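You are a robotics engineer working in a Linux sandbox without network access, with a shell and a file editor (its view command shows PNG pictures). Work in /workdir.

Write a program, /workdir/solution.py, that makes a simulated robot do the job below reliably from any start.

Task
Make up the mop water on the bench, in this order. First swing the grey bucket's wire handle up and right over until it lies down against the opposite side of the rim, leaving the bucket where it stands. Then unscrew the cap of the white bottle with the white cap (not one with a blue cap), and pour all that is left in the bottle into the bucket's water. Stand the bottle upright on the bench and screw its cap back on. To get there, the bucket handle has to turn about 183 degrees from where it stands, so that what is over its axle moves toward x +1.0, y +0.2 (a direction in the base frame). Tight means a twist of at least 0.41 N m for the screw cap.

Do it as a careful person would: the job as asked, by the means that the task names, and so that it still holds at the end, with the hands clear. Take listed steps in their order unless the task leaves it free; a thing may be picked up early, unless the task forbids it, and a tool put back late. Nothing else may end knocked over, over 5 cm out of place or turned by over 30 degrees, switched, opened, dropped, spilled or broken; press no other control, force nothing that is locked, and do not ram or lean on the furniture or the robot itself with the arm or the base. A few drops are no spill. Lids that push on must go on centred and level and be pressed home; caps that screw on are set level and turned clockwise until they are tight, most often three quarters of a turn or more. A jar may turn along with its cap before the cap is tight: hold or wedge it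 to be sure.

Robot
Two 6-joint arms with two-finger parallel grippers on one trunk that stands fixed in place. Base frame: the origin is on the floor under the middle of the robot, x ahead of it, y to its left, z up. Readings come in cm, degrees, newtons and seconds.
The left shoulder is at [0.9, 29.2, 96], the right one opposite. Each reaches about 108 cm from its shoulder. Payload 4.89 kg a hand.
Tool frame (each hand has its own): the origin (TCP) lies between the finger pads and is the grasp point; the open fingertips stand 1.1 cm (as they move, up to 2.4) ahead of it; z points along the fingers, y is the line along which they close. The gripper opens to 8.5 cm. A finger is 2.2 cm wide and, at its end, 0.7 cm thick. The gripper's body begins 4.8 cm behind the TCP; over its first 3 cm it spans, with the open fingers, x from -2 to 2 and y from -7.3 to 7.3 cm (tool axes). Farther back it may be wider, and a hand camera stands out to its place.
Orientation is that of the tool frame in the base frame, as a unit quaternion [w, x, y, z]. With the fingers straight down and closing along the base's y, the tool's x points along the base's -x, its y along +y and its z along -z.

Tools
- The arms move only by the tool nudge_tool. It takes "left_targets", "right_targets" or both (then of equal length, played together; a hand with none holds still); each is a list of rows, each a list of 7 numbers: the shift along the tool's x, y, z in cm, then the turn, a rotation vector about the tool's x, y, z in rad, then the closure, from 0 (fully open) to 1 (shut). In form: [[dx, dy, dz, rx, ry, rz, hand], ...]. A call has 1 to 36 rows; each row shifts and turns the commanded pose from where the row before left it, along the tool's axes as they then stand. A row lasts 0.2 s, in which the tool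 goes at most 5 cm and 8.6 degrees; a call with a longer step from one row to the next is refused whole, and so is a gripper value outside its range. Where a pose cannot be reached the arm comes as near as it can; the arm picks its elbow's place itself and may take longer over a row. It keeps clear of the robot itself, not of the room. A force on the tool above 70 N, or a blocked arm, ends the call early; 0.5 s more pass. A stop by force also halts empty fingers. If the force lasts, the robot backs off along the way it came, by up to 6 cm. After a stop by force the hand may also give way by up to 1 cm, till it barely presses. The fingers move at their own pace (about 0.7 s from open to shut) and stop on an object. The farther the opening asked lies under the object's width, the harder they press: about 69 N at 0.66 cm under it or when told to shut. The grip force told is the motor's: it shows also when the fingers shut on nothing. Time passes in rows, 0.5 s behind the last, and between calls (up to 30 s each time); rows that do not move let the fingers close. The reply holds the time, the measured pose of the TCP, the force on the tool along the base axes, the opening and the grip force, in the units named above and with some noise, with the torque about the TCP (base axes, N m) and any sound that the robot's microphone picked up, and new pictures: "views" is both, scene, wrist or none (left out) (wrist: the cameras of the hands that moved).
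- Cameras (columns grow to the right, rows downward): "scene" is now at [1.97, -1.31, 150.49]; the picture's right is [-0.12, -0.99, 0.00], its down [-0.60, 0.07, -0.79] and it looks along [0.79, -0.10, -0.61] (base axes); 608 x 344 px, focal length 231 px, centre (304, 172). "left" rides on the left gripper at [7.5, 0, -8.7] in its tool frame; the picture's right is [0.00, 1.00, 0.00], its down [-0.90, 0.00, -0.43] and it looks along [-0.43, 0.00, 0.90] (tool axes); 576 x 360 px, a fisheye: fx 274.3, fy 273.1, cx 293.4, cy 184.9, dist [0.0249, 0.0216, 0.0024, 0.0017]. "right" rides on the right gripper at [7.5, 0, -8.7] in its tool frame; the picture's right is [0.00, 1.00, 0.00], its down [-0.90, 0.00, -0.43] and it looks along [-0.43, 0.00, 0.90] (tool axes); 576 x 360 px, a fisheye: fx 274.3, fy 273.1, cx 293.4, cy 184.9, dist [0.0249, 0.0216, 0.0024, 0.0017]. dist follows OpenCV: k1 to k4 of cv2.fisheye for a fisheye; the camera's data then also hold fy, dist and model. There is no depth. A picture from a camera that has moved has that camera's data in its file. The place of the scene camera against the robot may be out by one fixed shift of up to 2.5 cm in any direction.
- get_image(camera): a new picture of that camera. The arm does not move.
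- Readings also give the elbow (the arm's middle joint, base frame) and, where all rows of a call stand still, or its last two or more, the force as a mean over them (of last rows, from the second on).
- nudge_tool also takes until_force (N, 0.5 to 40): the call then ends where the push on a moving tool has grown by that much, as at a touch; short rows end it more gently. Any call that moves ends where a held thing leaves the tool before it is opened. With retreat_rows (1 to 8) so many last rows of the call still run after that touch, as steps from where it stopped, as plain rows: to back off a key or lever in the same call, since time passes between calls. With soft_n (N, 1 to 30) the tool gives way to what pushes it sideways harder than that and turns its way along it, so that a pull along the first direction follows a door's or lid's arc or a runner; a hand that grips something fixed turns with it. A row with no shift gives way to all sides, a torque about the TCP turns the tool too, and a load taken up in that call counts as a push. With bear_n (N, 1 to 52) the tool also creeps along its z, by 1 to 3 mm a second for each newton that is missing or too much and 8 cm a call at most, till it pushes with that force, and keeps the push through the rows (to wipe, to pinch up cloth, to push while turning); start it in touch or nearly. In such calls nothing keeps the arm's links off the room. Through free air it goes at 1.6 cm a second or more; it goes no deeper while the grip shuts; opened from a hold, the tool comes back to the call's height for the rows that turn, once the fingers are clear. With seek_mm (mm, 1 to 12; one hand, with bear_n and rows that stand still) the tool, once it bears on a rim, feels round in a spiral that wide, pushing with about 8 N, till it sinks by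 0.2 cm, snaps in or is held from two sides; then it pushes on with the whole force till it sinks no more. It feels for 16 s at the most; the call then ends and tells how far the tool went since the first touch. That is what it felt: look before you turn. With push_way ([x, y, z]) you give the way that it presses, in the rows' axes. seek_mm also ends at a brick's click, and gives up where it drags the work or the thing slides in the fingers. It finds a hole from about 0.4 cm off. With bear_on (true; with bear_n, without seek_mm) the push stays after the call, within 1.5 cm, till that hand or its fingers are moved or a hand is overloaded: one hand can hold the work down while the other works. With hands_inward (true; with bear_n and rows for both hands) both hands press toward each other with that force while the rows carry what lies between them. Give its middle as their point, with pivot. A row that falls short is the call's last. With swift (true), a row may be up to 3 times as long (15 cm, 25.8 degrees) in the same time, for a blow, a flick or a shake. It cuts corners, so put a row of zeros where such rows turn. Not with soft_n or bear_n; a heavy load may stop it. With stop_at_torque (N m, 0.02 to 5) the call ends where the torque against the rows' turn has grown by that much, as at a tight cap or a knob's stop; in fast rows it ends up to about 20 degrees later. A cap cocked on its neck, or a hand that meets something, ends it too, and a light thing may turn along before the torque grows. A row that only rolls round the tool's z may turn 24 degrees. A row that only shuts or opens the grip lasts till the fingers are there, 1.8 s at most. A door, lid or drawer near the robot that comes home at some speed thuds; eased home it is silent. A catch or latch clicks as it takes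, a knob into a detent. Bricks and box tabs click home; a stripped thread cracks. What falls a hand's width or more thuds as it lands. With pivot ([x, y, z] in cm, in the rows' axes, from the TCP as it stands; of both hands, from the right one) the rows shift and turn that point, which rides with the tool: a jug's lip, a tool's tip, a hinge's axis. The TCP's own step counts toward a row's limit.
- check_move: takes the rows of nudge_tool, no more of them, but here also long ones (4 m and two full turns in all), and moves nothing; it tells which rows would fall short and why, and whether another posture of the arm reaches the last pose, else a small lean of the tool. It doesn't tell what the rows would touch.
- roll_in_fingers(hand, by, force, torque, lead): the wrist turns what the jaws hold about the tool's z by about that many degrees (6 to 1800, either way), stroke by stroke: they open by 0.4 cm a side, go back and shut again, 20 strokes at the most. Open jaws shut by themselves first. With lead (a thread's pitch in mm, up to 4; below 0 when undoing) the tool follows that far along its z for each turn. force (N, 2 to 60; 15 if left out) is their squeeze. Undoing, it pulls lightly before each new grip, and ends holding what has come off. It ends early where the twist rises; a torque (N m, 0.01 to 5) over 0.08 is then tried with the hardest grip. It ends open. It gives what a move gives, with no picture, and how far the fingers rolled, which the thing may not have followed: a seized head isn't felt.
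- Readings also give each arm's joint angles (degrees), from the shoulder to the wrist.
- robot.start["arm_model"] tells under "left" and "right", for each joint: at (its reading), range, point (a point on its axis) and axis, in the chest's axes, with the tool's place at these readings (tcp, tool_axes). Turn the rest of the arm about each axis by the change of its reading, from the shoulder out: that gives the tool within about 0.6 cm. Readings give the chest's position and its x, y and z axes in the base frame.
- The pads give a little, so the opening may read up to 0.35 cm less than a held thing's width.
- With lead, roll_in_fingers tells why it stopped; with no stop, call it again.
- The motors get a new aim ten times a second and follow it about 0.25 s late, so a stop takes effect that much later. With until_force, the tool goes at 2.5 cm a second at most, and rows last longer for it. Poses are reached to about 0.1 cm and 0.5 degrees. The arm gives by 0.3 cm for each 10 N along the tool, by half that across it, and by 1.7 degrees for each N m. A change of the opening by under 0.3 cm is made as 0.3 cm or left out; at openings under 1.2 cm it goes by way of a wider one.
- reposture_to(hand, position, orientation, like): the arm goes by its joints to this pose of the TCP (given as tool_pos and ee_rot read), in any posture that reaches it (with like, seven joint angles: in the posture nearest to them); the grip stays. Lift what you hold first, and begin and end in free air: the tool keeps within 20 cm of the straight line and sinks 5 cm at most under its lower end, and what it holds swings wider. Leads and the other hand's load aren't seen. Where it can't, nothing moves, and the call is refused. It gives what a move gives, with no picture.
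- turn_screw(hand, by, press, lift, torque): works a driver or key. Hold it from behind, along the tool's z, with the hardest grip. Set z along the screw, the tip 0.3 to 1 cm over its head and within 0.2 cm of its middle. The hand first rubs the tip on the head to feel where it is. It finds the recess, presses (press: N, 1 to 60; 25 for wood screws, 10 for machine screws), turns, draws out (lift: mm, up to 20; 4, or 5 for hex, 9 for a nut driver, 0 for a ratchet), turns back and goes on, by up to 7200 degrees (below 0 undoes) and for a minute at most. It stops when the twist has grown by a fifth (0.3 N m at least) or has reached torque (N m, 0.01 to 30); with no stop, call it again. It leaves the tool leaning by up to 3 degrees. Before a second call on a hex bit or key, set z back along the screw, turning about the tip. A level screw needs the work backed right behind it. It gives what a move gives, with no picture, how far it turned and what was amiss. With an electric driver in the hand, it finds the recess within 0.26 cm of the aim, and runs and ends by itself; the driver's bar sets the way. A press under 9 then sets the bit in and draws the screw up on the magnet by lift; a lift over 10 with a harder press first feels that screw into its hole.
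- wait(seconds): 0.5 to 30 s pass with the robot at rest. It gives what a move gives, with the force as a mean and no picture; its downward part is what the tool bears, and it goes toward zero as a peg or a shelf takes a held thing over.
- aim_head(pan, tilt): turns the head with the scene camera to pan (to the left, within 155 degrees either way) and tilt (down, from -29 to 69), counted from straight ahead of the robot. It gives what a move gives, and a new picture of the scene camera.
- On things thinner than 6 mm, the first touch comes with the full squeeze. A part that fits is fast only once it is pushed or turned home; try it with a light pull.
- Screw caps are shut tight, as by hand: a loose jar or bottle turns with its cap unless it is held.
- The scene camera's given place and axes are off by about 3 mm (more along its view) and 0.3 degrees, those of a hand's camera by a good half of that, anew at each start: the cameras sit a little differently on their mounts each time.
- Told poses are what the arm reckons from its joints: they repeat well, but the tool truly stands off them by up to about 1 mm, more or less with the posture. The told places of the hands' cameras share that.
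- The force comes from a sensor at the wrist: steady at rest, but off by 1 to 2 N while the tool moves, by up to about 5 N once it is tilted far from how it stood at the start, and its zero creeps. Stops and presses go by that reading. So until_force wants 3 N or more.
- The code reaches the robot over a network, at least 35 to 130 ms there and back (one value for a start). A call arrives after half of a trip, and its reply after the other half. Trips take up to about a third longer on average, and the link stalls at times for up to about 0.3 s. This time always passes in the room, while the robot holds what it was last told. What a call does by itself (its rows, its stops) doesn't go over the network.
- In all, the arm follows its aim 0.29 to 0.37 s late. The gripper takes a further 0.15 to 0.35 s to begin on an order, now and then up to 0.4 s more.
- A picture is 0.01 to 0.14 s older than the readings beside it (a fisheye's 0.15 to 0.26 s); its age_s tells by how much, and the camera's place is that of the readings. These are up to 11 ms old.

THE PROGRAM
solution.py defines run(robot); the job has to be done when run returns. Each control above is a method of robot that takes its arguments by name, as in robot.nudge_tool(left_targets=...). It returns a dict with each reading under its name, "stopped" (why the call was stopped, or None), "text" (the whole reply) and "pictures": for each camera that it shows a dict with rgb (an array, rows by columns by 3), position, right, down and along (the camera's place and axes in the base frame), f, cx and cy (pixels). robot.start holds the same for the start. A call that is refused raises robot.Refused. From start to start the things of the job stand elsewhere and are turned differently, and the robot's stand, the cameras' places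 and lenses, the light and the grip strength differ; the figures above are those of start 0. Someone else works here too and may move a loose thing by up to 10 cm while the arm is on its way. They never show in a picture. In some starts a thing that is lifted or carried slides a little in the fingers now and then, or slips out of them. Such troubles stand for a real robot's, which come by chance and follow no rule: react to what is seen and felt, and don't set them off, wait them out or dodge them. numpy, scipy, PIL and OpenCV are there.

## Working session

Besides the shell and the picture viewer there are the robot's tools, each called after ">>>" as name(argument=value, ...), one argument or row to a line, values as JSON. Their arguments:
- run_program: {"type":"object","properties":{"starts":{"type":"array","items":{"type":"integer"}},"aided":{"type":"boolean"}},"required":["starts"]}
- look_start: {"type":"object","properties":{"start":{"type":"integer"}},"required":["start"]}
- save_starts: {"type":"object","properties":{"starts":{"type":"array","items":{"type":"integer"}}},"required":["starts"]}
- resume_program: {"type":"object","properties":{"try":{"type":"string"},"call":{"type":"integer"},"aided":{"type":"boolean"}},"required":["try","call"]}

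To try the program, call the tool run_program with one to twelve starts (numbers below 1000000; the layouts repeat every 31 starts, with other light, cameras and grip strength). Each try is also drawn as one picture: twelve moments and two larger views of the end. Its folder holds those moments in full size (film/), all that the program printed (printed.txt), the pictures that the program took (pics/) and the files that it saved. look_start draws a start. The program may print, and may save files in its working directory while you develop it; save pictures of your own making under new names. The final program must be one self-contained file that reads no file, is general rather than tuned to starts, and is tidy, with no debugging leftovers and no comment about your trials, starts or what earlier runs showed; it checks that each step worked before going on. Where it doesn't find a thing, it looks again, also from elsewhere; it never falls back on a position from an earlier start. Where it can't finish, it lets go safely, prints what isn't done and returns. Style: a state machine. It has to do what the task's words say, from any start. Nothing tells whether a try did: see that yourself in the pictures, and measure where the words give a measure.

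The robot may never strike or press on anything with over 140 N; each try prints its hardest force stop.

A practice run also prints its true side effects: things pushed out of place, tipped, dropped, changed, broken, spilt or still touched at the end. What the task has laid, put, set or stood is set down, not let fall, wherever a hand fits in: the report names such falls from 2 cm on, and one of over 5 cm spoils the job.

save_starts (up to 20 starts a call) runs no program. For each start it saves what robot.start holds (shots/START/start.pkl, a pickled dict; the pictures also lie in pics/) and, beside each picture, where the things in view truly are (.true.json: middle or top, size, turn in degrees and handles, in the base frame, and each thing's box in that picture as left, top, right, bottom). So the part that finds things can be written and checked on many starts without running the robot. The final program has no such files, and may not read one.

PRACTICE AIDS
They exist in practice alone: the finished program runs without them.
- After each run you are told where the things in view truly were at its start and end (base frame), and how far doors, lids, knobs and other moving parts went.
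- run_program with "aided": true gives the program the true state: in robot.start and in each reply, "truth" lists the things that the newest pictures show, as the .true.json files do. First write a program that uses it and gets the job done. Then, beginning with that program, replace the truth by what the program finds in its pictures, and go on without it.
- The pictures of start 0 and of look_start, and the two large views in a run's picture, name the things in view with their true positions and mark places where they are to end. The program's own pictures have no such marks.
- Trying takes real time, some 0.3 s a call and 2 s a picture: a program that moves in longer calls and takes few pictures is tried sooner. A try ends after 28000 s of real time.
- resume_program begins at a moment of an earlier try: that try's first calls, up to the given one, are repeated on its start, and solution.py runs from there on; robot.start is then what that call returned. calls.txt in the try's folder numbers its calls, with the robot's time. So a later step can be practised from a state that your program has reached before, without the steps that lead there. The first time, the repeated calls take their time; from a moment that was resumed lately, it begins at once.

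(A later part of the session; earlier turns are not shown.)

```bash
cd /workdir; ls . src dev runs; cat src/a_geom.py
```

```text
.:
__pycache__
dev
pics
runs
shots
solution.py
src
start0

dev:
build.sh
cam.py
cat.py
e1.py
e2.py
e3.py
e4.py
e5.py
e6.py
edges.json
edges.py
harness.py
k1.py
k2.py
k3.py
k4.py
m.png
mont.py
rooms.py
summ.py
truth.py
xlib.py

runs:
003_start1
004_start1
005_start1
006_start1
007_start1
008_start1
009_start1

src:
a_geom.py
b_motion.py
import cv2
import numpy as np
from scipy.spatial.transform import Rotation

UP = np.array([0.0, 0.0, 1.0])
AHEAD = np.array([1.0, 0.0, 0.0])

# The gripper (cm).
FULL_OPENING = 8.5
HALF_FINGER = 1.1
CAMERA_PLACE = np.array([7.5, 0.0, -8.7])

# The things of the job (cm).
BUCKET_HEIGHT = 26.5
RIM_RADIUS = 13.5
AXLE_UNDER_RIM = 2.0
HANDLE_RADIUS = 14.55
HANDLE_REST = -3.0
GRIP_RADIUS = 0.85
GRIP_LENGTH = 9.2
BOTTLE_WIDTH = 6.8
MOUTH_HEIGHT = 21.2
CAP_TOP = 21.5
CAP_RADIUS = 1.7
CAP_HEIGHT = 1.8


def unit(v):
    v = np.asarray(v, float)
    return v / np.linalg.norm(v, axis=-1, keepdims=True)


def heading(degrees):
    a = np.radians(degrees)
    return np.stack([np.cos(a), np.sin(a), np.zeros_like(a)], -1)


def bearing(v):
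    return np.degrees(np.arctan2(v[..., 1], v[..., 0]))


def wrap(degrees, period=360.0):
    return (degrees + period / 2) % period - period / 2


def turn(axis, degrees):
    return Rotation.from_rotvec(unit(axis) * np.radians(degrees)).as_matrix()


def rotation_vector(R):
    return Rotation.from_matrix(R).as_rotvec()


def axes(z, x):
    """Tool axes with z as given and x as near to the given one as can be."""
    z = unit(z)
    x = unit(x - z * np.dot(x, z))
    return np.column_stack([x, np.cross(z, x), z])


def pose(p, R):
    T = np.eye(4)
    T[:3, :3], T[:3, 3] = R, p
    return T


def shifted(T, d):
    return pose(T[:3, 3] + d, T[:3, :3])


def backed(T, distance):
    return shifted(T, -distance * T[:3, 2])


def between(T0, T1, step=2.0, angle=5.0):
    """Poses on the straight way from T0 (left out) to T1."""
    d = T1[:3, 3] - T0[:3, 3]
    v = rotation_vector(T0[:3, :3].T @ T1[:3, :3])
    n = max(1, int(np.ceil(max(np.linalg.norm(d) / step, np.degrees(np.linalg.norm(v)) / angle) - 1e-6)))
    s = np.arange(1, n + 1)[:, None] / n
    out = np.tile(np.eye(4), (n, 1, 1))
    out[:, :3, :3] = T0[:3, :3] @ Rotation.from_rotvec(s * v).as_matrix()
    out[:, :3, 3] = T0[:3, 3] + s * d
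    return out


def through(corners, step=2.0, angle=5.0):
    return np.concatenate([between(a, b, step, angle) for a, b in zip(corners, corners[1:])])


def fingertip(opening):
    """How far the fingertips stand ahead of the TCP at an opening."""
    return 1.1 + 0.93 * (np.sqrt(5.7 ** 2 - (opening / 2 - 0.5) ** 2) - 4.29)


class Arm:
    """Closed-form kinematics of one arm and a hull of spheres round it."""

    JOINTS = [0, 1, 3, 4, 5, 6]

    def __init__(self, start, hand):
        model = start["arm_model"][hand]
        point = np.array(model["point"]) + start["chest position"]
        normal = np.array(model["axis"][1])
        flat = lambda v: np.linalg.norm(v - normal * (v @ normal))
        self.side = np.sign(model["axis"][0][2])
        self.base = point[0]
        self.upper = flat(point[3] - point[0])
        self.fore = flat(point[4] - point[3])
        self.offset = abs((point[5] - point[0]) @ normal)
        along = np.array(model["tool_axes"][2])
        reach = np.array(model["tcp"]) + start["chest position"] - point[5]
        self.hand = reach @ along
        self.wrist = np.linalg.norm(reach - along * self.hand)
        self.low, self.high = np.array(model["range"])[self.JOINTS].T

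    def _links(self, q):
        q1, q2, q3, q4, q5, q6 = np.radians(np.moveaxis(q, -1, 0))[..., None]
        out = np.cos(q1) * AHEAD + self.side * np.sin(q1) * np.array([0, 1, 0])
        inward = self.side * np.cross(UP, out)
        pitch = q2 + q3 - q4
        elbow = self.base + self.upper * (np.sin(q2) * out + np.cos(q2) * UP)
        fore = elbow + self.fore * (np.sin(q2 + q3) * out + np.cos(q2 + q3) * UP)
        link = np.cos(pitch) * out - np.sin(pitch) * UP
        wrist = fore + self.offset * inward + self.wrist * link
        z = np.cos(q5) * inward - np.sin(q5) * (np.sin(pitch) * out + np.cos(pitch) * UP)
        x = self.side * np.sin(q6) * np.cross(link, z) - np.cos(q6) * link
        T = np.zeros(q.shape[:-1] + (4, 4))
        T[..., :3, :] = np.stack([x, np.cross(z, x), z, wrist + self.hand * z], -1)
        T[..., 3, 3] = 1
        return T, elbow, fore, wrist, inward, link

    def forward(self, q):
        return self._links(np.asarray(q, float))[0]

    def inverse(self, T, flip):
        """Joint angles for poses T, the wrist bent to the side flip (1 or -1); NaN out of reach."""
        x, z = T[..., :3, 0], T[..., :3, 2]
        w = T[..., :3, 3] - self.hand * z - self.base
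        dot = lambda a, b: (a * b).sum(-1)
        with np.errstate(invalid="ignore", divide="ignore"):
            q1 = self.side * np.radians(bearing(w)) - np.arcsin(self.offset / np.hypot(w[..., 0], w[..., 1]))
            out = heading(np.degrees(self.side * q1))
            q5 = flip * np.arccos(np.clip(self.side * dot(np.cross(UP, out), z), -1, 1))
            pitch = np.arctan2(-flip * dot(z, out), -flip * z[..., 2])
            r = dot(w, out) - self.wrist * np.cos(pitch)
            h = w[..., 2] + self.wrist * np.sin(pitch)
            q3 = np.arccos((r * r + h * h - self.upper ** 2 - self.fore ** 2) / (2 * self.upper * self.fore))
            q2 = np.arctan2(r, h) - np.arctan2(self.fore * np.sin(q3), self.upper + self.fore * np.cos(q3))
        link = np.cos(pitch)[..., None] * out - np.sin(pitch)[..., None] * UP
        q6 = np.arctan2(self.side * dot(x, np.cross(link, z)), -dot(x, link))
        q = np.degrees(np.stack([q1, q2, q3, q2 + q3 - pitch, q5, q6], -1))
        middle = (self.low + self.high) / 2
        return middle + wrap(q - middle)

    def ease(self, q):
        """Degrees by which a run of postures stays off the joints' ends and singular postures."""
        room = np.minimum(q - self.low, self.high - q).min(-1)
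        room = np.minimum(room, np.minimum(q[..., 2] - 10, np.abs(q[..., 4]) - 12))
        room = np.nan_to_num(room, nan=-90.0).min(-1)
        jump = np.nan_to_num(np.abs(np.diff(q, axis=-2, prepend=q[..., :1, :]))).max((-1, -2))
        return np.where(jump > 40, -90.0, room)

    def hull(self, q, opening, fingers=True):
        """Spheres (x, y, z, radius) round the arm, the hand and its camera."""
        T, elbow, fore, wrist, inward, link = self._links(q)
        z, shoulder = T[..., :3, 2], self.base + self.offset * inward
        bend = fore + self.offset * inward
        rods = [(shoulder, elbow + self.offset * inward, 6.5, 6), (elbow, elbow + 17 * inward, 6.8, 3),
                (elbow, fore, 4.8, 9), (fore - 3 * inward, bend, 4.8, 4), (bend - 3 * link, wrist, 4.8, 4),
                (wrist - 3 * z, wrist + 14.5 * z, 4.6, 5)]
        parts = []
        for a, b, radius, count in rods:
            centres = a[..., None, :] + np.linspace(0, 1, count)[:, None] * (b - a)[..., None, :]
            parts.append(np.concatenate([centres, np.full(centres.shape[:-1] + (1,), radius)], -1))
        half, tip = opening / 2, fingertip(opening)
        local = [(8.0, 0, -10.2, 3.3), (4.5, 0, -11.5, 2.5)]
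        for s in (-1, 1):
            local += [(0, s * 4.3, -8.2, 2.2), (0, s * (half + 1.4), tip - 6.5, 1.8), (0, s * (half + 1.2), tip - 4.4, 1.5)]
            if fingers:
                local += [(0, s * (half + 0.4), tip - d, 1.1) for d in (0.8, 2.4)]
        return np.concatenate(parts + [placed(T, np.array(local))], -2)

    def own_gap(self, spheres):
        """The least gap between the hand and the two long links of its own arm."""
        links, hand = spheres[..., :17, None, :], spheres[..., None, 28:, :]
        gaps = np.linalg.norm(links[..., :3] - hand[..., :3], axis=-1) - links[..., 3] - hand[..., 3]
        return np.nan_to_num(gaps, nan=-90.0).min((-1, -2, -3))


def placed(T, spheres):
    """Spheres given in the tool's axes, in the base frame."""
    centres = np.einsum("...ij,kj->...ki", T[..., :3, :3], spheres[:, :3]) + T[..., None, :3, 3]
    return np.concatenate([centres, np.broadcast_to(spheres[:, 3:], centres.shape[:-1] + (1,))], -1)


class Room:
    """What has been seen so far, and the free space that it leaves."""

    def __init__(self):
        self.top = self.edge = self.bucket = self.bottle = None
        self.handle_side = self.bottle_yaw = None

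    @property
    def axle(self):
        return self.bucket + (BUCKET_HEIGHT - AXLE_UNDER_RIM) * UP

    def clearance(self, spheres, bottle=True, others=None):
        """The least gap between runs of spheres and the bench, what stands on it and other spheres."""
        p, radius = spheres[..., :3], spheres[..., 3]
        depth, height = p[..., 0] - self.edge, p[..., 2] - self.top

        def corner(a, b):
            return np.hypot(np.maximum(a, 0), np.maximum(b, 0)) + np.minimum(np.maximum(a, b), 0)

        def off(centre):
            return np.hypot(p[..., 0] - centre[0], p[..., 1] - centre[1])

        r = off(self.bucket)
        gaps = [corner(-depth, height), corner(-depth - 4, height + 6), corner(48 - depth, height - 90),
                corner(r - RIM_RADIUS + 0.12 * (BUCKET_HEIGHT - height), height - BUCKET_HEIGHT),
                np.hypot(r - RIM_RADIUS - 0.4, height - BUCKET_HEIGHT + 2.0) - 1.7]
        if bottle:
            r = off(self.bottle)
            gaps += [corner(r - 4.3, height - CAP_TOP + 3), corner(r - CAP_RADIUS, height - CAP_TOP)]
        if others is not None:
            apart = np.linalg.norm(p[..., None, :] - others[:, :3], axis=-1) - others[:, 3]
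            gaps.append(apart.min(-1))
        return np.nan_to_num(np.min(gaps, 0) - radius, nan=-90.0).min((-1, -2))
```

```bash
cd /workdir; cat src/b_motion.py; cat dev/harness.py; cat dev/build.sh
```

```text
class Trouble(Exception):
    """A step cannot be carried out."""


class Body:
    """The robot's two hands: their readings, their aims and collision-checked travel."""

    TRUNK = np.array([(0, 0, z, 13) for z in (105, 120, 135, 150)] + [(0, y, 84, 14) for y in range(-42, 43, 14)])

    def __init__(self, robot, room):
        self.robot, self.room, self.reading = robot, room, robot.start
        self.arm = {hand: Arm(robot.start, hand) for hand in ("left", "right")}
        self.aim = {hand: self.pose(hand) for hand in self.arm}
        self.opening = {hand: FULL_OPENING for hand in self.arm}

    def pose(self, hand):
        w, *xyz = self.reading[hand + "_ee_rot"]
        return pose(self.reading[hand + "_tool_pos"], Rotation.from_quat([*xyz, w]).as_matrix())

    def joints(self, hand):
        return np.array(self.reading[hand + "_joint angles"])[Arm.JOINTS]

    def flip(self, hand):
        return np.sign(self.joints(hand)[4])

    def width(self, hand):
        return self.reading[hand + "_grip_width"]

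    def force(self, hand):
        return np.array(self.reading[hand + "_force"])

    def torque(self, hand):
        return np.array(self.reading[hand + "_wrist_torque"])

    def picture(self, camera):
        return self.robot.get_image(camera=camera)["pictures"][camera]

    def rest(self, seconds):
        self.reading = self.robot.wait(seconds=seconds)

    def follow(self, hand, path, openings=None, **options):
        """Take the tool through poses, one row each. Tells why it stopped early, if it did."""
        openings = np.broadcast_to(self.opening[hand] if openings is None else openings, len(path))
        for first in range(0, len(path), 36):
            rows, T = [], self.aim[hand]
            for goal, opening in zip(path[first:first + 36], openings[first:]):
                step = np.linalg.inv(T) @ goal
                rows.append([*step[:3, 3].tolist(), *rotation_vector(step[:3, :3]).tolist(),
                             float(np.clip(1 - opening / FULL_OPENING, 0, 1))])
                T, self.opening[hand] = goal, opening
            self.reading = self.robot.nudge_tool(**{hand + "_targets": rows}, views="none", **options)
            stopped = self.reading["stopped"]
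            if "out of reach" in self.reading["text"]:
                stopped = stopped or "out of reach"
            self.aim[hand] = self.pose(hand) if stopped or options.keys() & {"bear_n", "soft_n"} else T
            if stopped:
                return stopped
        return None

    def move(self, hand, *corners, step=3.0, angle=7.0, **options):
        return self.follow(hand, through([self.aim[hand], *corners], step, angle), **options)

    def grip(self, hand, opening):
        self.follow(hand, [self.aim[hand]], opening)
        return self.width(hand)

    def gap(self, hand, q, load=None, **options):
        """The least room round an arm, with its load, over a run of postures."""
        arm, other = self.arm[hand], "left" if hand == "right" else "right"
        spheres = arm.hull(q, self.width(hand))
        own = arm.own_gap(spheres)
        if load is not None:
            spheres = np.concatenate([spheres, placed(arm.forward(q), load)], -2)
        others = np.concatenate([self.arm[other].hull(self.joints(other), self.width(other)), self.TRUNK])
        return np.minimum(own + 2, self.room.clearance(spheres[..., 3:, :], others=others, **options))

    def travel(self, hand, goal, load=None):
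        """Go through free air to a pose: by the joints, over a posture in between where that is needed."""
        arm, q0 = self.arm[hand], self.joints(hand)
        q1 = arm.inverse(goal, self.flip(hand))
        if arm.ease(q1[None]) < 0:
            raise Trouble("the %s hand cannot reach a pose" % hand)
        wanted = min(4.0, self.gap(hand, np.array([q0, q1]), load) - 0.5)
        s = np.linspace(0, 1, 15)[:, None]
        rng = np.random.default_rng(0)
        vias = [(q0 + q1) / 2 + rng.normal(size=6) * [1, 1, 1, 1, 1, 0] * spread for spread in np.linspace(0, 40, 150)]
        for via in vias:
            q = np.concatenate([q0 + s * (via - q0), via + s[1:] * (q1 - via)])
            fine = arm.ease(q) > min(0, arm.ease(q0[None])) - 1 and (np.sign(q[:, 4]) == self.flip(hand)).all()
            if fine and self.gap(hand, q, load) >= wanted:
                break
        else:
            raise Trouble("the %s hand finds no free way" % hand)
        path = np.concatenate([self._stride(arm, q0, via), self._stride(arm, via, q1)])
        path[-1] = goal
        self.aim[hand] = self.pose(hand) if np.linalg.norm((self.aim[hand] - self.pose(hand))[:3, 3]) > 0.4 else self.aim[hand]
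        stopped = self.follow(hand, path)
        if stopped:
            raise Trouble("the %s hand was stopped on its way: %s" % (hand, stopped))

    @staticmethod
    def _stride(arm, q0, q1):
        """Poses a row apart along a straight line of the joints."""
        T = arm.forward(q0 + np.linspace(0, 1, 21)[:, None] * (q1 - q0))
        shift = np.linalg.norm(np.diff(T[:, :3, 3], axis=0), axis=1).max()
        spin = np.linalg.norm(rotation_vector(T[:-1, :3, :3].transpose(0, 2, 1) @ T[1:, :3, :3]), axis=1).max()
        count = int(np.ceil(20 * max(shift / 3.8, np.degrees(spin) / 7.0, 1e-3)))
        return arm.forward(q0 + np.linspace(0, 1, count + 1)[1:, None] * (q1 - q0))


import pickle as _pickle
np.set_printoptions(precision=2, suppress=True, linewidth=200)


_MODEL = {'left': {'at': [17.78, -10.15, 0.0, 62.44, 52.29, 90.0, 17.78], 'range': [[-170.0, 170.0], [-95.0, 112.0], [0.0, 0.0], [2.0, 164.0], [-66.0, 273.0], [-170.0, 170.0], [-175.0, 175.0]], 'point': [[6.0, 42.0, 0.0], [1.79, 28.86, 0.0], [1.79, 28.86, 0.0], [-1.34, 43.62, 41.84], [28.19, 34.15, 65.81], [24.31, 22.05, 65.81], [33.83, 19.0, 55.81]], 'axis': [[0.0, 0.0, -1.0], [0.3054, 0.9522, 0.0], [0.0, 0.0, 0.0], [0.3054, 0.9522, 0.0], [-0.3054, -0.9522, 0.0], [0.9522, -0.3054, -0.0001], [0.0001, 0.0, 1.0]], 'slides': [False, False, False, False, False, False, False], 'tcp': [33.83, 19.0, 41.6], 'tool_axes': [[-1.0, 0.0, 0.0001], [0.0, 1.0, 0.0], [-0.0001, 0.0, -1.0]]}, 'right': {'at': [25.04, -2.02, 0.0, 55.56, 53.53, 89.99, 25.05], 'range': [[-170.0, 170.0], [-95.0, 112.0], [0.0, 0.0], [2.0, 164.0], [-66.0, 273.0], [-170.0, 170.0], [-175.0, 175.0]], 'point': [[6.0, -42.0, 0.0], [0.16, -29.5, 0.0], [0.16, -29.5, 0.0], [4.35, -42.0, 42.47], [32.92, -28.65, 65.76], [27.54, -17.14, 65.76], [36.6, -12.91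, 55.76]], 'axis': [[0.0, 0.0, 1.0], [-0.4233, 0.906, 0.0], [0.0, 0.0, 0.0], [-0.4233, 0.906, 0.0], [0.4233, -0.906, 0.0], [-0.906, -0.4233, 0.0003], [-0.0003, 0.0001, -1.0]], 'slides': [False, False, False, False, False, False, False], 'tcp': [36.59, -12.91, 41.56], 'tool_axes': [[-1.0, 0.0001, 0.0003], [0.0001, 1.0, 0.0001], [-0.0003, 0.0001, -1.0]]}}


class Spy:
    def __init__(self, robot, verbose=True):
        self._r = robot; self.start = robot.start; self.Refused = robot.Refused; self.n = 0; self.verbose = verbose
        if 'arm_model' not in self.start: self.start = dict(self.start, arm_model=_MODEL); print('(model added)', list(self.start))
        self.truth = {t['name']: t for t in robot.start.get('truth', [])}

    def __getattr__(self, name):
        f = getattr(self._r, name)

        def call(**kw):
            rep = f(**kw); self.n += 1
            for t in rep.get('truth', []) or []: self.truth[t['name']] = t
            hs = [h for h in ('left', 'right') if h + '_targets' in kw or kw.get('hand') == h]
            if name == 'wait': hs = ['left', 'right']
            opts = {k: v for k, v in kw.items() if not k.endswith('targets') and k not in ('views', 'position', 'orientation', 'like')}
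            s = f"   #{self.n} {name} {opts if opts else ''} t={rep.get('t')}"
            for h in hs:
                s += f" {h[0].upper()}x{len(kw.get(h + '_targets', []))} p={rep[h + '_tool_pos']} F={rep[h + '_force']} T={rep[h + '_wrist_torque']} w={rep[h + '_grip_width']} g={rep[h + '_grip_force']} q={[round(a) for a in rep[h + '_joint angles']]}"
            known = ('t:', 'left_', 'right_', 'chest', 'head pan', 'stops so far', 'left joints allow', 'right joints allow')
            extra = [l for l in rep.get('text', '').split('\n') if l and not l.startswith(known)]
            if rep.get('stopped'): s += ' STOP: ' + str(rep['stopped'])
            if extra: s += ' || ' + ' | '.join(e for e in extra if e != rep.get('stopped'))[:600]
            if self.verbose: print(s)
            return rep
        return call


def true_room(robot):
    th = robot.truth; r = Room(); r.top = 86.0
    r.bucket = np.array([*th['bucket']['centre'][:2], 86.0]); r.bottle = np.array([*th['neutral cleaner bottle']['centre'][:2], 86.0])
    r.bottle_yaw = th['neutral cleaner bottle']['yaw']; r.handle_side = th['bucket']['yaw'] - 90
    pic = robot.start['pictures']['right']
    r.edge = 47.4
    return r
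#!/bin/bash
cd /workdir; cat src/a_geom.py src/b_motion.py $(ls src/c_*.py src/d_*.py 2>/dev/null) dev/harness.py "$@" > solution.py; python3 -m py_compile solution.py
```

```bash
cd /workdir; for f in e2 e3 e4 e5 e6; do echo "#### $f"; cat dev/$f.py; done; cat dev/truth.py dev/rooms.py dev/cam.py dev/cat.py
```

```text
#### e2
def fork(room,angle,lean,skew,roll,opening,lift,along,depth=1.2):
    u=heading(room.handle_side); a=np.cross(UP,u)
    way=lambda deg:np.cos(np.radians(deg))*u+np.sin(np.radians(deg))*UP
    s=np.radians(skew); n=way(lean+90)
    z=-(np.cos(s)*way(lean)+np.sin(s)*a); y=roll*n
    p=room.axle+HANDLE_RADIUS*way(angle)+along*a+((depth-HALF_FINGER*abs(np.sin(s)))/np.cos(s)-fingertip(opening))*z+lift*n
    return pose(p,np.column_stack([np.cross(y,z),y,z]))
def run(robot):
    robot=Spy(robot); room=true_room(robot); b=Body(robot,room)
    h='left'
    b.travel('right',pose([35,-45,135],axes(-UP,-AHEAD)))
    def P(t,w,l,depth=1.2): return fork(room,t,np.interp(t,[-3,183],[45,135]),-30,1,w,l,-2,depth)
    def see(tag):
        b.picture(h); print(tag,robot.truth['bucket handle']['now'],robot.truth['bucket']['centre'],robot.truth['bucket']['yaw'])
    T0=P(-3,8.5,3.4-0.7)
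    b.travel(h,backed(T0,8)); see('before')
    b.move(h,T0,step=1); see('under'); b.picture('scene')
    def swing(t0,t1,sg):
        th=np.linspace(t0,t1,int(abs(t1-t0)/4)+1)
        w=np.interp(th,[20,50,130,160],[8.5,2.4,2.4,8.5])
        b.follow(h,[P(t,wi,sg*(wi/2-GRIP_RADIUS)) for t,wi in zip(th,w)],w)
    swing(-3,17,1); see('17')
    swing(17,5,1); see('back to 5')
    swing(5,60,1); see('60')
    swing(60,90,0); see('90')
    swing(90,130,-1); see('130')
    swing(130,160,-1); see('160'); b.picture('scene')
    swing(160,187,-1); see('187'); b.picture('scene')
    b.move(h,backed(b.aim[h],8),step=1); see('out')
#### e3
def hold(foot,head,height=11.0):
    return pose(foot+height*UP,axes(heading(head),UP))
def repost(b,h,T,flip):
    q=b.arm[h].inverse(T,flip); print('like',q)
    x,y,z,w=Rotation.from_matrix(T[:3,:3]).as_quat()
    b.reading=b.robot.reposture_to(hand=h,position=T[:3,3].tolist(),orientation=[w,x,y,z],like=np.insert(q,2,0).tolist())
    b.aim[h]=b.pose(h)
def run(robot):
    robot=Spy(robot); room=true_room(robot); b=Body(robot,room)
    def see(tag,*cams):
        for c in cams: b.picture(c)
        o=robot.truth['neutral cleaner bottle']; c=robot.truth.get('screw cap',{})
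        print(tag,o['centre'],o['yaw'],o['tilt'],'cap',c.get('centre'),c.get('yaw'),c.get('tilt'), {k:v for k,v in o.items() if k not in('name','centre','yaw','tilt','size','foot_top_z')})
    b.travel('left',pose([35,45,135],axes(-UP,-AHEAD)))
    repost(b,'right',pose([45,-25,135],axes(np.array([1,0.2,-0.6]),UP)),-1)
    see('flipped','right','scene')
    head=wrap(room.bottle_yaw-20,90)+20
    z=heading(head)
    b.travel('right',pose(room.bottle+28*UP-8*z,axes(z-0.8*UP,UP))); see('above','right')
    G=hold(room.bottle,head)
    b.travel('right',backed(G,14)); see('pre','right')
    b.move('right',backed(G,6),step=2); see('near','right')
    b.move('right',G,step=1.5); see('around','right')
    b.grip('right',0); b.rest(1); see('held','right')
    b.move('right',shifted(G,3*UP),step=1); b.rest(1); see('lifted','right')
    spot=np.array([56,-16,86.]); W=hold(spot,30)
    b.move('right',shifted(W,3*UP),step=2)
    b.move('right',shifted(W,-0.5*UP),step=0.3,until_force=4); b.rest(1)
    b.grip('right',7.6); b.move('right',W); b.grip('right',0); b.rest(1); see('set','right','scene')
    cap=np.array(robot.truth['neutral cleaner bottle']['centre']); cap[2]=107.5
    D=pose(cap+0.6*UP,axes(-UP,-heading(-45)))
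    b.grip('left',5.5)
    b.travel('left',shifted(D,8*UP)); see('over cap','left','right','scene')
    b.move('left',D,step=1); see('round cap','left','right')
    b.grip('left',0); b.rest(1); see('cap held','left')
    b.reading=robot.roll_in_fingers(hand='left',by=-720,force=50,lead=-3); print(b.reading['text'])
    b.aim['left']=b.pose('left'); see('rolled','left','right','scene')
#### e4
def hold(foot,head,height=11.0):
    return pose(foot+height*UP,axes(heading(head),UP))
def run(robot):
    robot=Spy(robot); room=Room(); room.top=86.; room.edge=47.4; room.bucket=np.array([66,15,86.]); room.bottle=np.array([56,-16,86.])
    b=Body(robot,room); b.opening={'left':0,'right':0}
    def see(tag,*cams):
        for c in cams: b.picture(c)
        o=robot.truth.get('neutral cleaner bottle',{}); c=robot.truth.get('screw cap',{})
        print(tag,o.get('centre'),o.get('yaw'),o.get('tilt'),'cap',c.get('centre'),c.get('yaw'),c.get('tilt'), {k:v for k,v in o.items() if k not in('name','centre','yaw','tilt','size','foot_top_z')})
    L0=b.aim['left'].copy(); W=b.aim['right'].copy()
    b.move('left',shifted(L0,3*UP),step=0.5); see('cap up 3','left','right')
    b.move('left',shifted(L0,8*UP),step=1); see('cap up 8','left','right')
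    L1=b.aim['left'].copy()
    b.move('left',shifted(L0,14*UP),step=2);
    P=pose([45,50,130],axes(-UP,-heading(180)))
    b.travel('left',P)
    b.move('right',shifted(W,3*UP),step=1); b.rest(1)
    def tilt(a):
        R=axes(heading(30),UP)@turn([0,0,1],-a)
        side=np.cross(UP,heading(30))
        out=np.interp(a,[0,45,90,180],[10,8,10,0]) if a<90 else 10.2*np.sin(np.radians(a))
        z=np.interp(a,[0,45,90,135,160],[126,125,122,123.5,125])
        return pose(np.array([66,15,z])-out*side-1*heading(30),R)
    b.move('right',shifted(W,29*UP),tilt(0),step=3); b.rest(1); see('at bucket','right','scene')
    a0=0
    for a in (45,70,85,95,110,130,155):
        b.follow('right',[tilt(x) for x in np.linspace(a0,a,int((a-a0)/4)+2)[1:]]); a0=a
        b.rest(1); b.rest(1); see(f'tilt {a}','right','scene')
    b.rest(3); b.rest(3); see('end','right')
    b.follow('right',[tilt(x) for x in np.linspace(155,0,26)[1:]]); b.rest(1); see('upright','right')
    b.move('right',shifted(W,29*UP),shifted(W,3*UP),step=3); b.rest(1)
    b.move('right',W,step=0.5); b.rest(1); see('back','right')
    b.travel('left',L1); see('over mouth','left','right')
#### e5
def run(robot):
    robot=Spy(robot); room=Room(); room.top=86.; room.edge=47.4; room.bucket=np.array([66,15,86.]); room.bottle=np.array([56,-16,86.])
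    b=Body(robot,room); b.opening={'left':0,'right':0}
    def see(tag,*cams):
        for c in cams: b.picture(c)
        o=robot.truth.get('neutral cleaner bottle',{}); c=robot.truth.get('screw cap',{})
        print(tag,o.get('centre'),o.get('yaw'),o.get('tilt'),'cap',c.get('centre'),c.get('yaw'),c.get('tilt'))
    b.move('right',shifted(b.aim['right'],0.0*UP)); b.grip('right',7.6); b.move('right',shifted(b.aim['right'],2*UP)); b.grip('right',0)
    see('regrip','left','right')
    L=b.aim['left'].copy()
    R=L[:3,:3]
    for off in ([0,0],[0.2,0],[0,0.3],[0.4,0],[0,-0.6],[0,0]):
        p=np.array([55.9+off[0],-15.95+off[1],110.5])
        b.move('left',pose(p,R),step=1); b.rest(0.5)
        b.move('left',pose(p-3*UP,R),step=0.3,until_force=5); b.rest(0.5); see(f'down {off}','left','right')
        if off!=[0,0] or robot.n<20: b.move('left',shifted(b.aim['left'],1.5*UP),step=0.5)
    for i in range(12):
        T=b.aim['left']; T=pose(T[:3,3],T[:3,:3]@turn([0,0,1],25))
        s=b.move('left',T,angle=6,bear_n=6,stop_at_torque=0.6); see(f'turn {25*(i+1)}','right')
        if s: break
#### e6
def run(robot):
    robot=Spy(robot); room=Room(); room.top=86.; room.edge=47.4; room.bucket=np.array([66,15,86.]); room.bottle=np.array([56,-16,86.])
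    b=Body(robot,room); b.opening={'left':0,'right':0}
    def see(tag,*cams):
        for c in cams: b.picture(c)
        o=robot.truth.get('neutral cleaner bottle',{}); c=robot.truth.get('screw cap',{})
        print(tag,o.get('centre'),o.get('yaw'),o.get('tilt'),'cap',c.get('centre'),c.get('yaw'),c.get('tilt'))
    def spin(a,**k):
        T=b.aim['left']; return b.move('left',pose(T[:3,3],T[:3,:3]@turn([0,0,1],a)),**k)
    see('start','right')
    b.grip('left',4.6); spin(-150); spin(-100); b.move('left',pose([55.97,-15.95,108.1],b.aim['left'][:3,:3])); b.grip('left',0); b.rest(0.5); see('regrip','right')
    for i in range(30):
        s=spin(4,angle=2); b.rest(0.5); see(f'turn {4*(i+1)}','right')
        if abs(b.torque('left')[2])>2.0: break
import pickle, json, numpy as np
def load(s): return pickle.load(open(f'/workdir/shots/{s}/start.pkl','rb'))
def truth(s):
    th={}
    for c in ['scene','left','right']:
        for t in json.load(open(f'/workdir/shots/{s}/pics/000_{c}.true.json'))['things']: th[t['name']]=t
    return th
from truth import *
import json
EDG=json.load(open('/workdir/dev/edges.json'))
def true_room(Room,s):
    th=truth(s%31); r=Room(); r.top=86.0; r.edge=EDG[str(s%31)]
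    r.bucket=np.array([*th['bucket']['centre'][:2],86.0]); r.bottle=np.array([*th['neutral cleaner bottle']['centre'][:2],86.0])
    r.bottle_yaw=th['neutral cleaner bottle']['yaw']; r.handle_side=th['bucket']['yaw']-90
    return r
import json, cv2, numpy as np
def loadpic(f):
    d=json.load(open(f.replace('.png','.json')))
    d={k:(np.array(v) if isinstance(v,list) else v) for k,v in d.items()}
    d['rgb']=cv2.imread(f)[...,::-1].copy(); return d
def project(pic,P):
    P=np.asarray(P,float); d=P-pic['position']
    x,y,z=d@pic['right'],d@pic['down'],d@pic['along']
    if 'dist' in pic:
        r=np.hypot(x,y)+1e-9; th=np.arctan2(r,z); k=pic['dist']; t2=th*th
        s=th*(1+t2*(k[0]+t2*(k[1]+t2*(k[2]+t2*k[3]))))/r
        return np.stack([pic['cx']+pic['f']*x*s,pic['cy']+pic['fy']*y*s],-1)
    return np.stack([pic['cx']+pic['f']*x/z,pic['cy']+pic['f']*y/z],-1)
def ray(pic,uv):
    uv=np.asarray(uv,float)
    x=(uv[...,0]-pic['cx'])/pic['f']; y=(uv[...,1]-pic['cy'])/pic.get('fy',pic['f'])
    if 'dist' in pic:
        rd=np.hypot(x,y)+1e-9; th=rd.copy(); k=pic['dist']
        for _ in range(12):
            t2=th*th; th=rd/(1+t2*(k[0]+t2*(k[1]+t2*(k[2]+t2*k[3]))))
        x,y,z=x/rd*np.sin(th),y/rd*np.sin(th),np.cos(th)
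    else: z=np.ones_like(x)
    d=x[...,None]*pic['right']+y[...,None]*pic['down']+z[...,None]*pic['along']
    return d/np.linalg.norm(d,axis=-1,keepdims=True)
def plane(pic,o,u,v,half,res,grid=1.0):
    a=np.arange(-half[0],half[0],res); b=np.arange(-half[1],half[1],res)
    P=np.array(o,float)+a[None,:,None]*np.array(u,float)+b[:,None,None]*np.array(v,float)
    uv=project(pic,P).astype(np.float32)
    im=cv2.remap(pic['rgb'],uv[...,0],uv[...,1],cv2.INTER_CUBIC)
    if grid:
        for i in np.arange(-np.floor(half[0]/grid)*grid,half[0],grid):
            for j in np.arange(-np.floor(half[1]/grid)*grid,half[1],grid):
                c=(int(round((i+half[0])/res)),int(round((j+half[1])/res)))
                cv2.circle(im,c,2 if (i%5==0 and j%5==0) else 1,(255,0,0) if (i==0 or j==0) else (0,200,0),-1)
    return im
def save(ims,f='/workdir/dev/m.png',n=None):
    n=n or len(ims)
    H=max(i.shape[0] for i in ims); W=max(i.shape[1] for i in ims)
    ims=[cv2.copyMakeBorder(i if i.ndim==3 else cv2.cvtColor(i,cv2.COLOR_GRAY2RGB),0,H-i.shape[0],0,W-i.shape[1],0) for i in ims]
    while len(ims)%n: ims.append(np.zeros_like(ims[0]))
    cv2.imwrite(f,np.vstack([np.hstack(ims[i:i+n]) for i in range(0,len(ims),n)])[...,::-1])
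import sys, cv2, numpy as np
# usage: cat.py scale ncol files...
sc=float(sys.argv[1]); n=int(sys.argv[2]); ims=[]
for f in sys.argv[3:]:
    crop=None
    if '@' in f: f,c=f.split('@'); crop=[int(a) for a in c.split(',')]
    im=cv2.imread(f)
    if crop: im=im[crop[1]:crop[3],crop[0]:crop[2]]
    im=cv2.resize(im,None,fx=sc,fy=sc,interpolation=cv2.INTER_CUBIC)
    cv2.putText(im,'/'.join(f.split('/')[-3:]).replace('pics/',''),(3,14),0,0.5,(0,255,255),1)
    ims.append(im)
H=max(i.shape[0] for i in ims); W=max(i.shape[1] for i in ims)
ims=[cv2.copyMakeBorder(i,0,H-i.shape[0],0,W-i.shape[1],0) for i in ims]
while len(ims)%n: ims.append(np.zeros_like(ims[0]))
cv2.imwrite('/workdir/dev/m.png',np.vstack([np.hstack(ims[i:i+n]) for i in range(0,len(ims),n)]))
```

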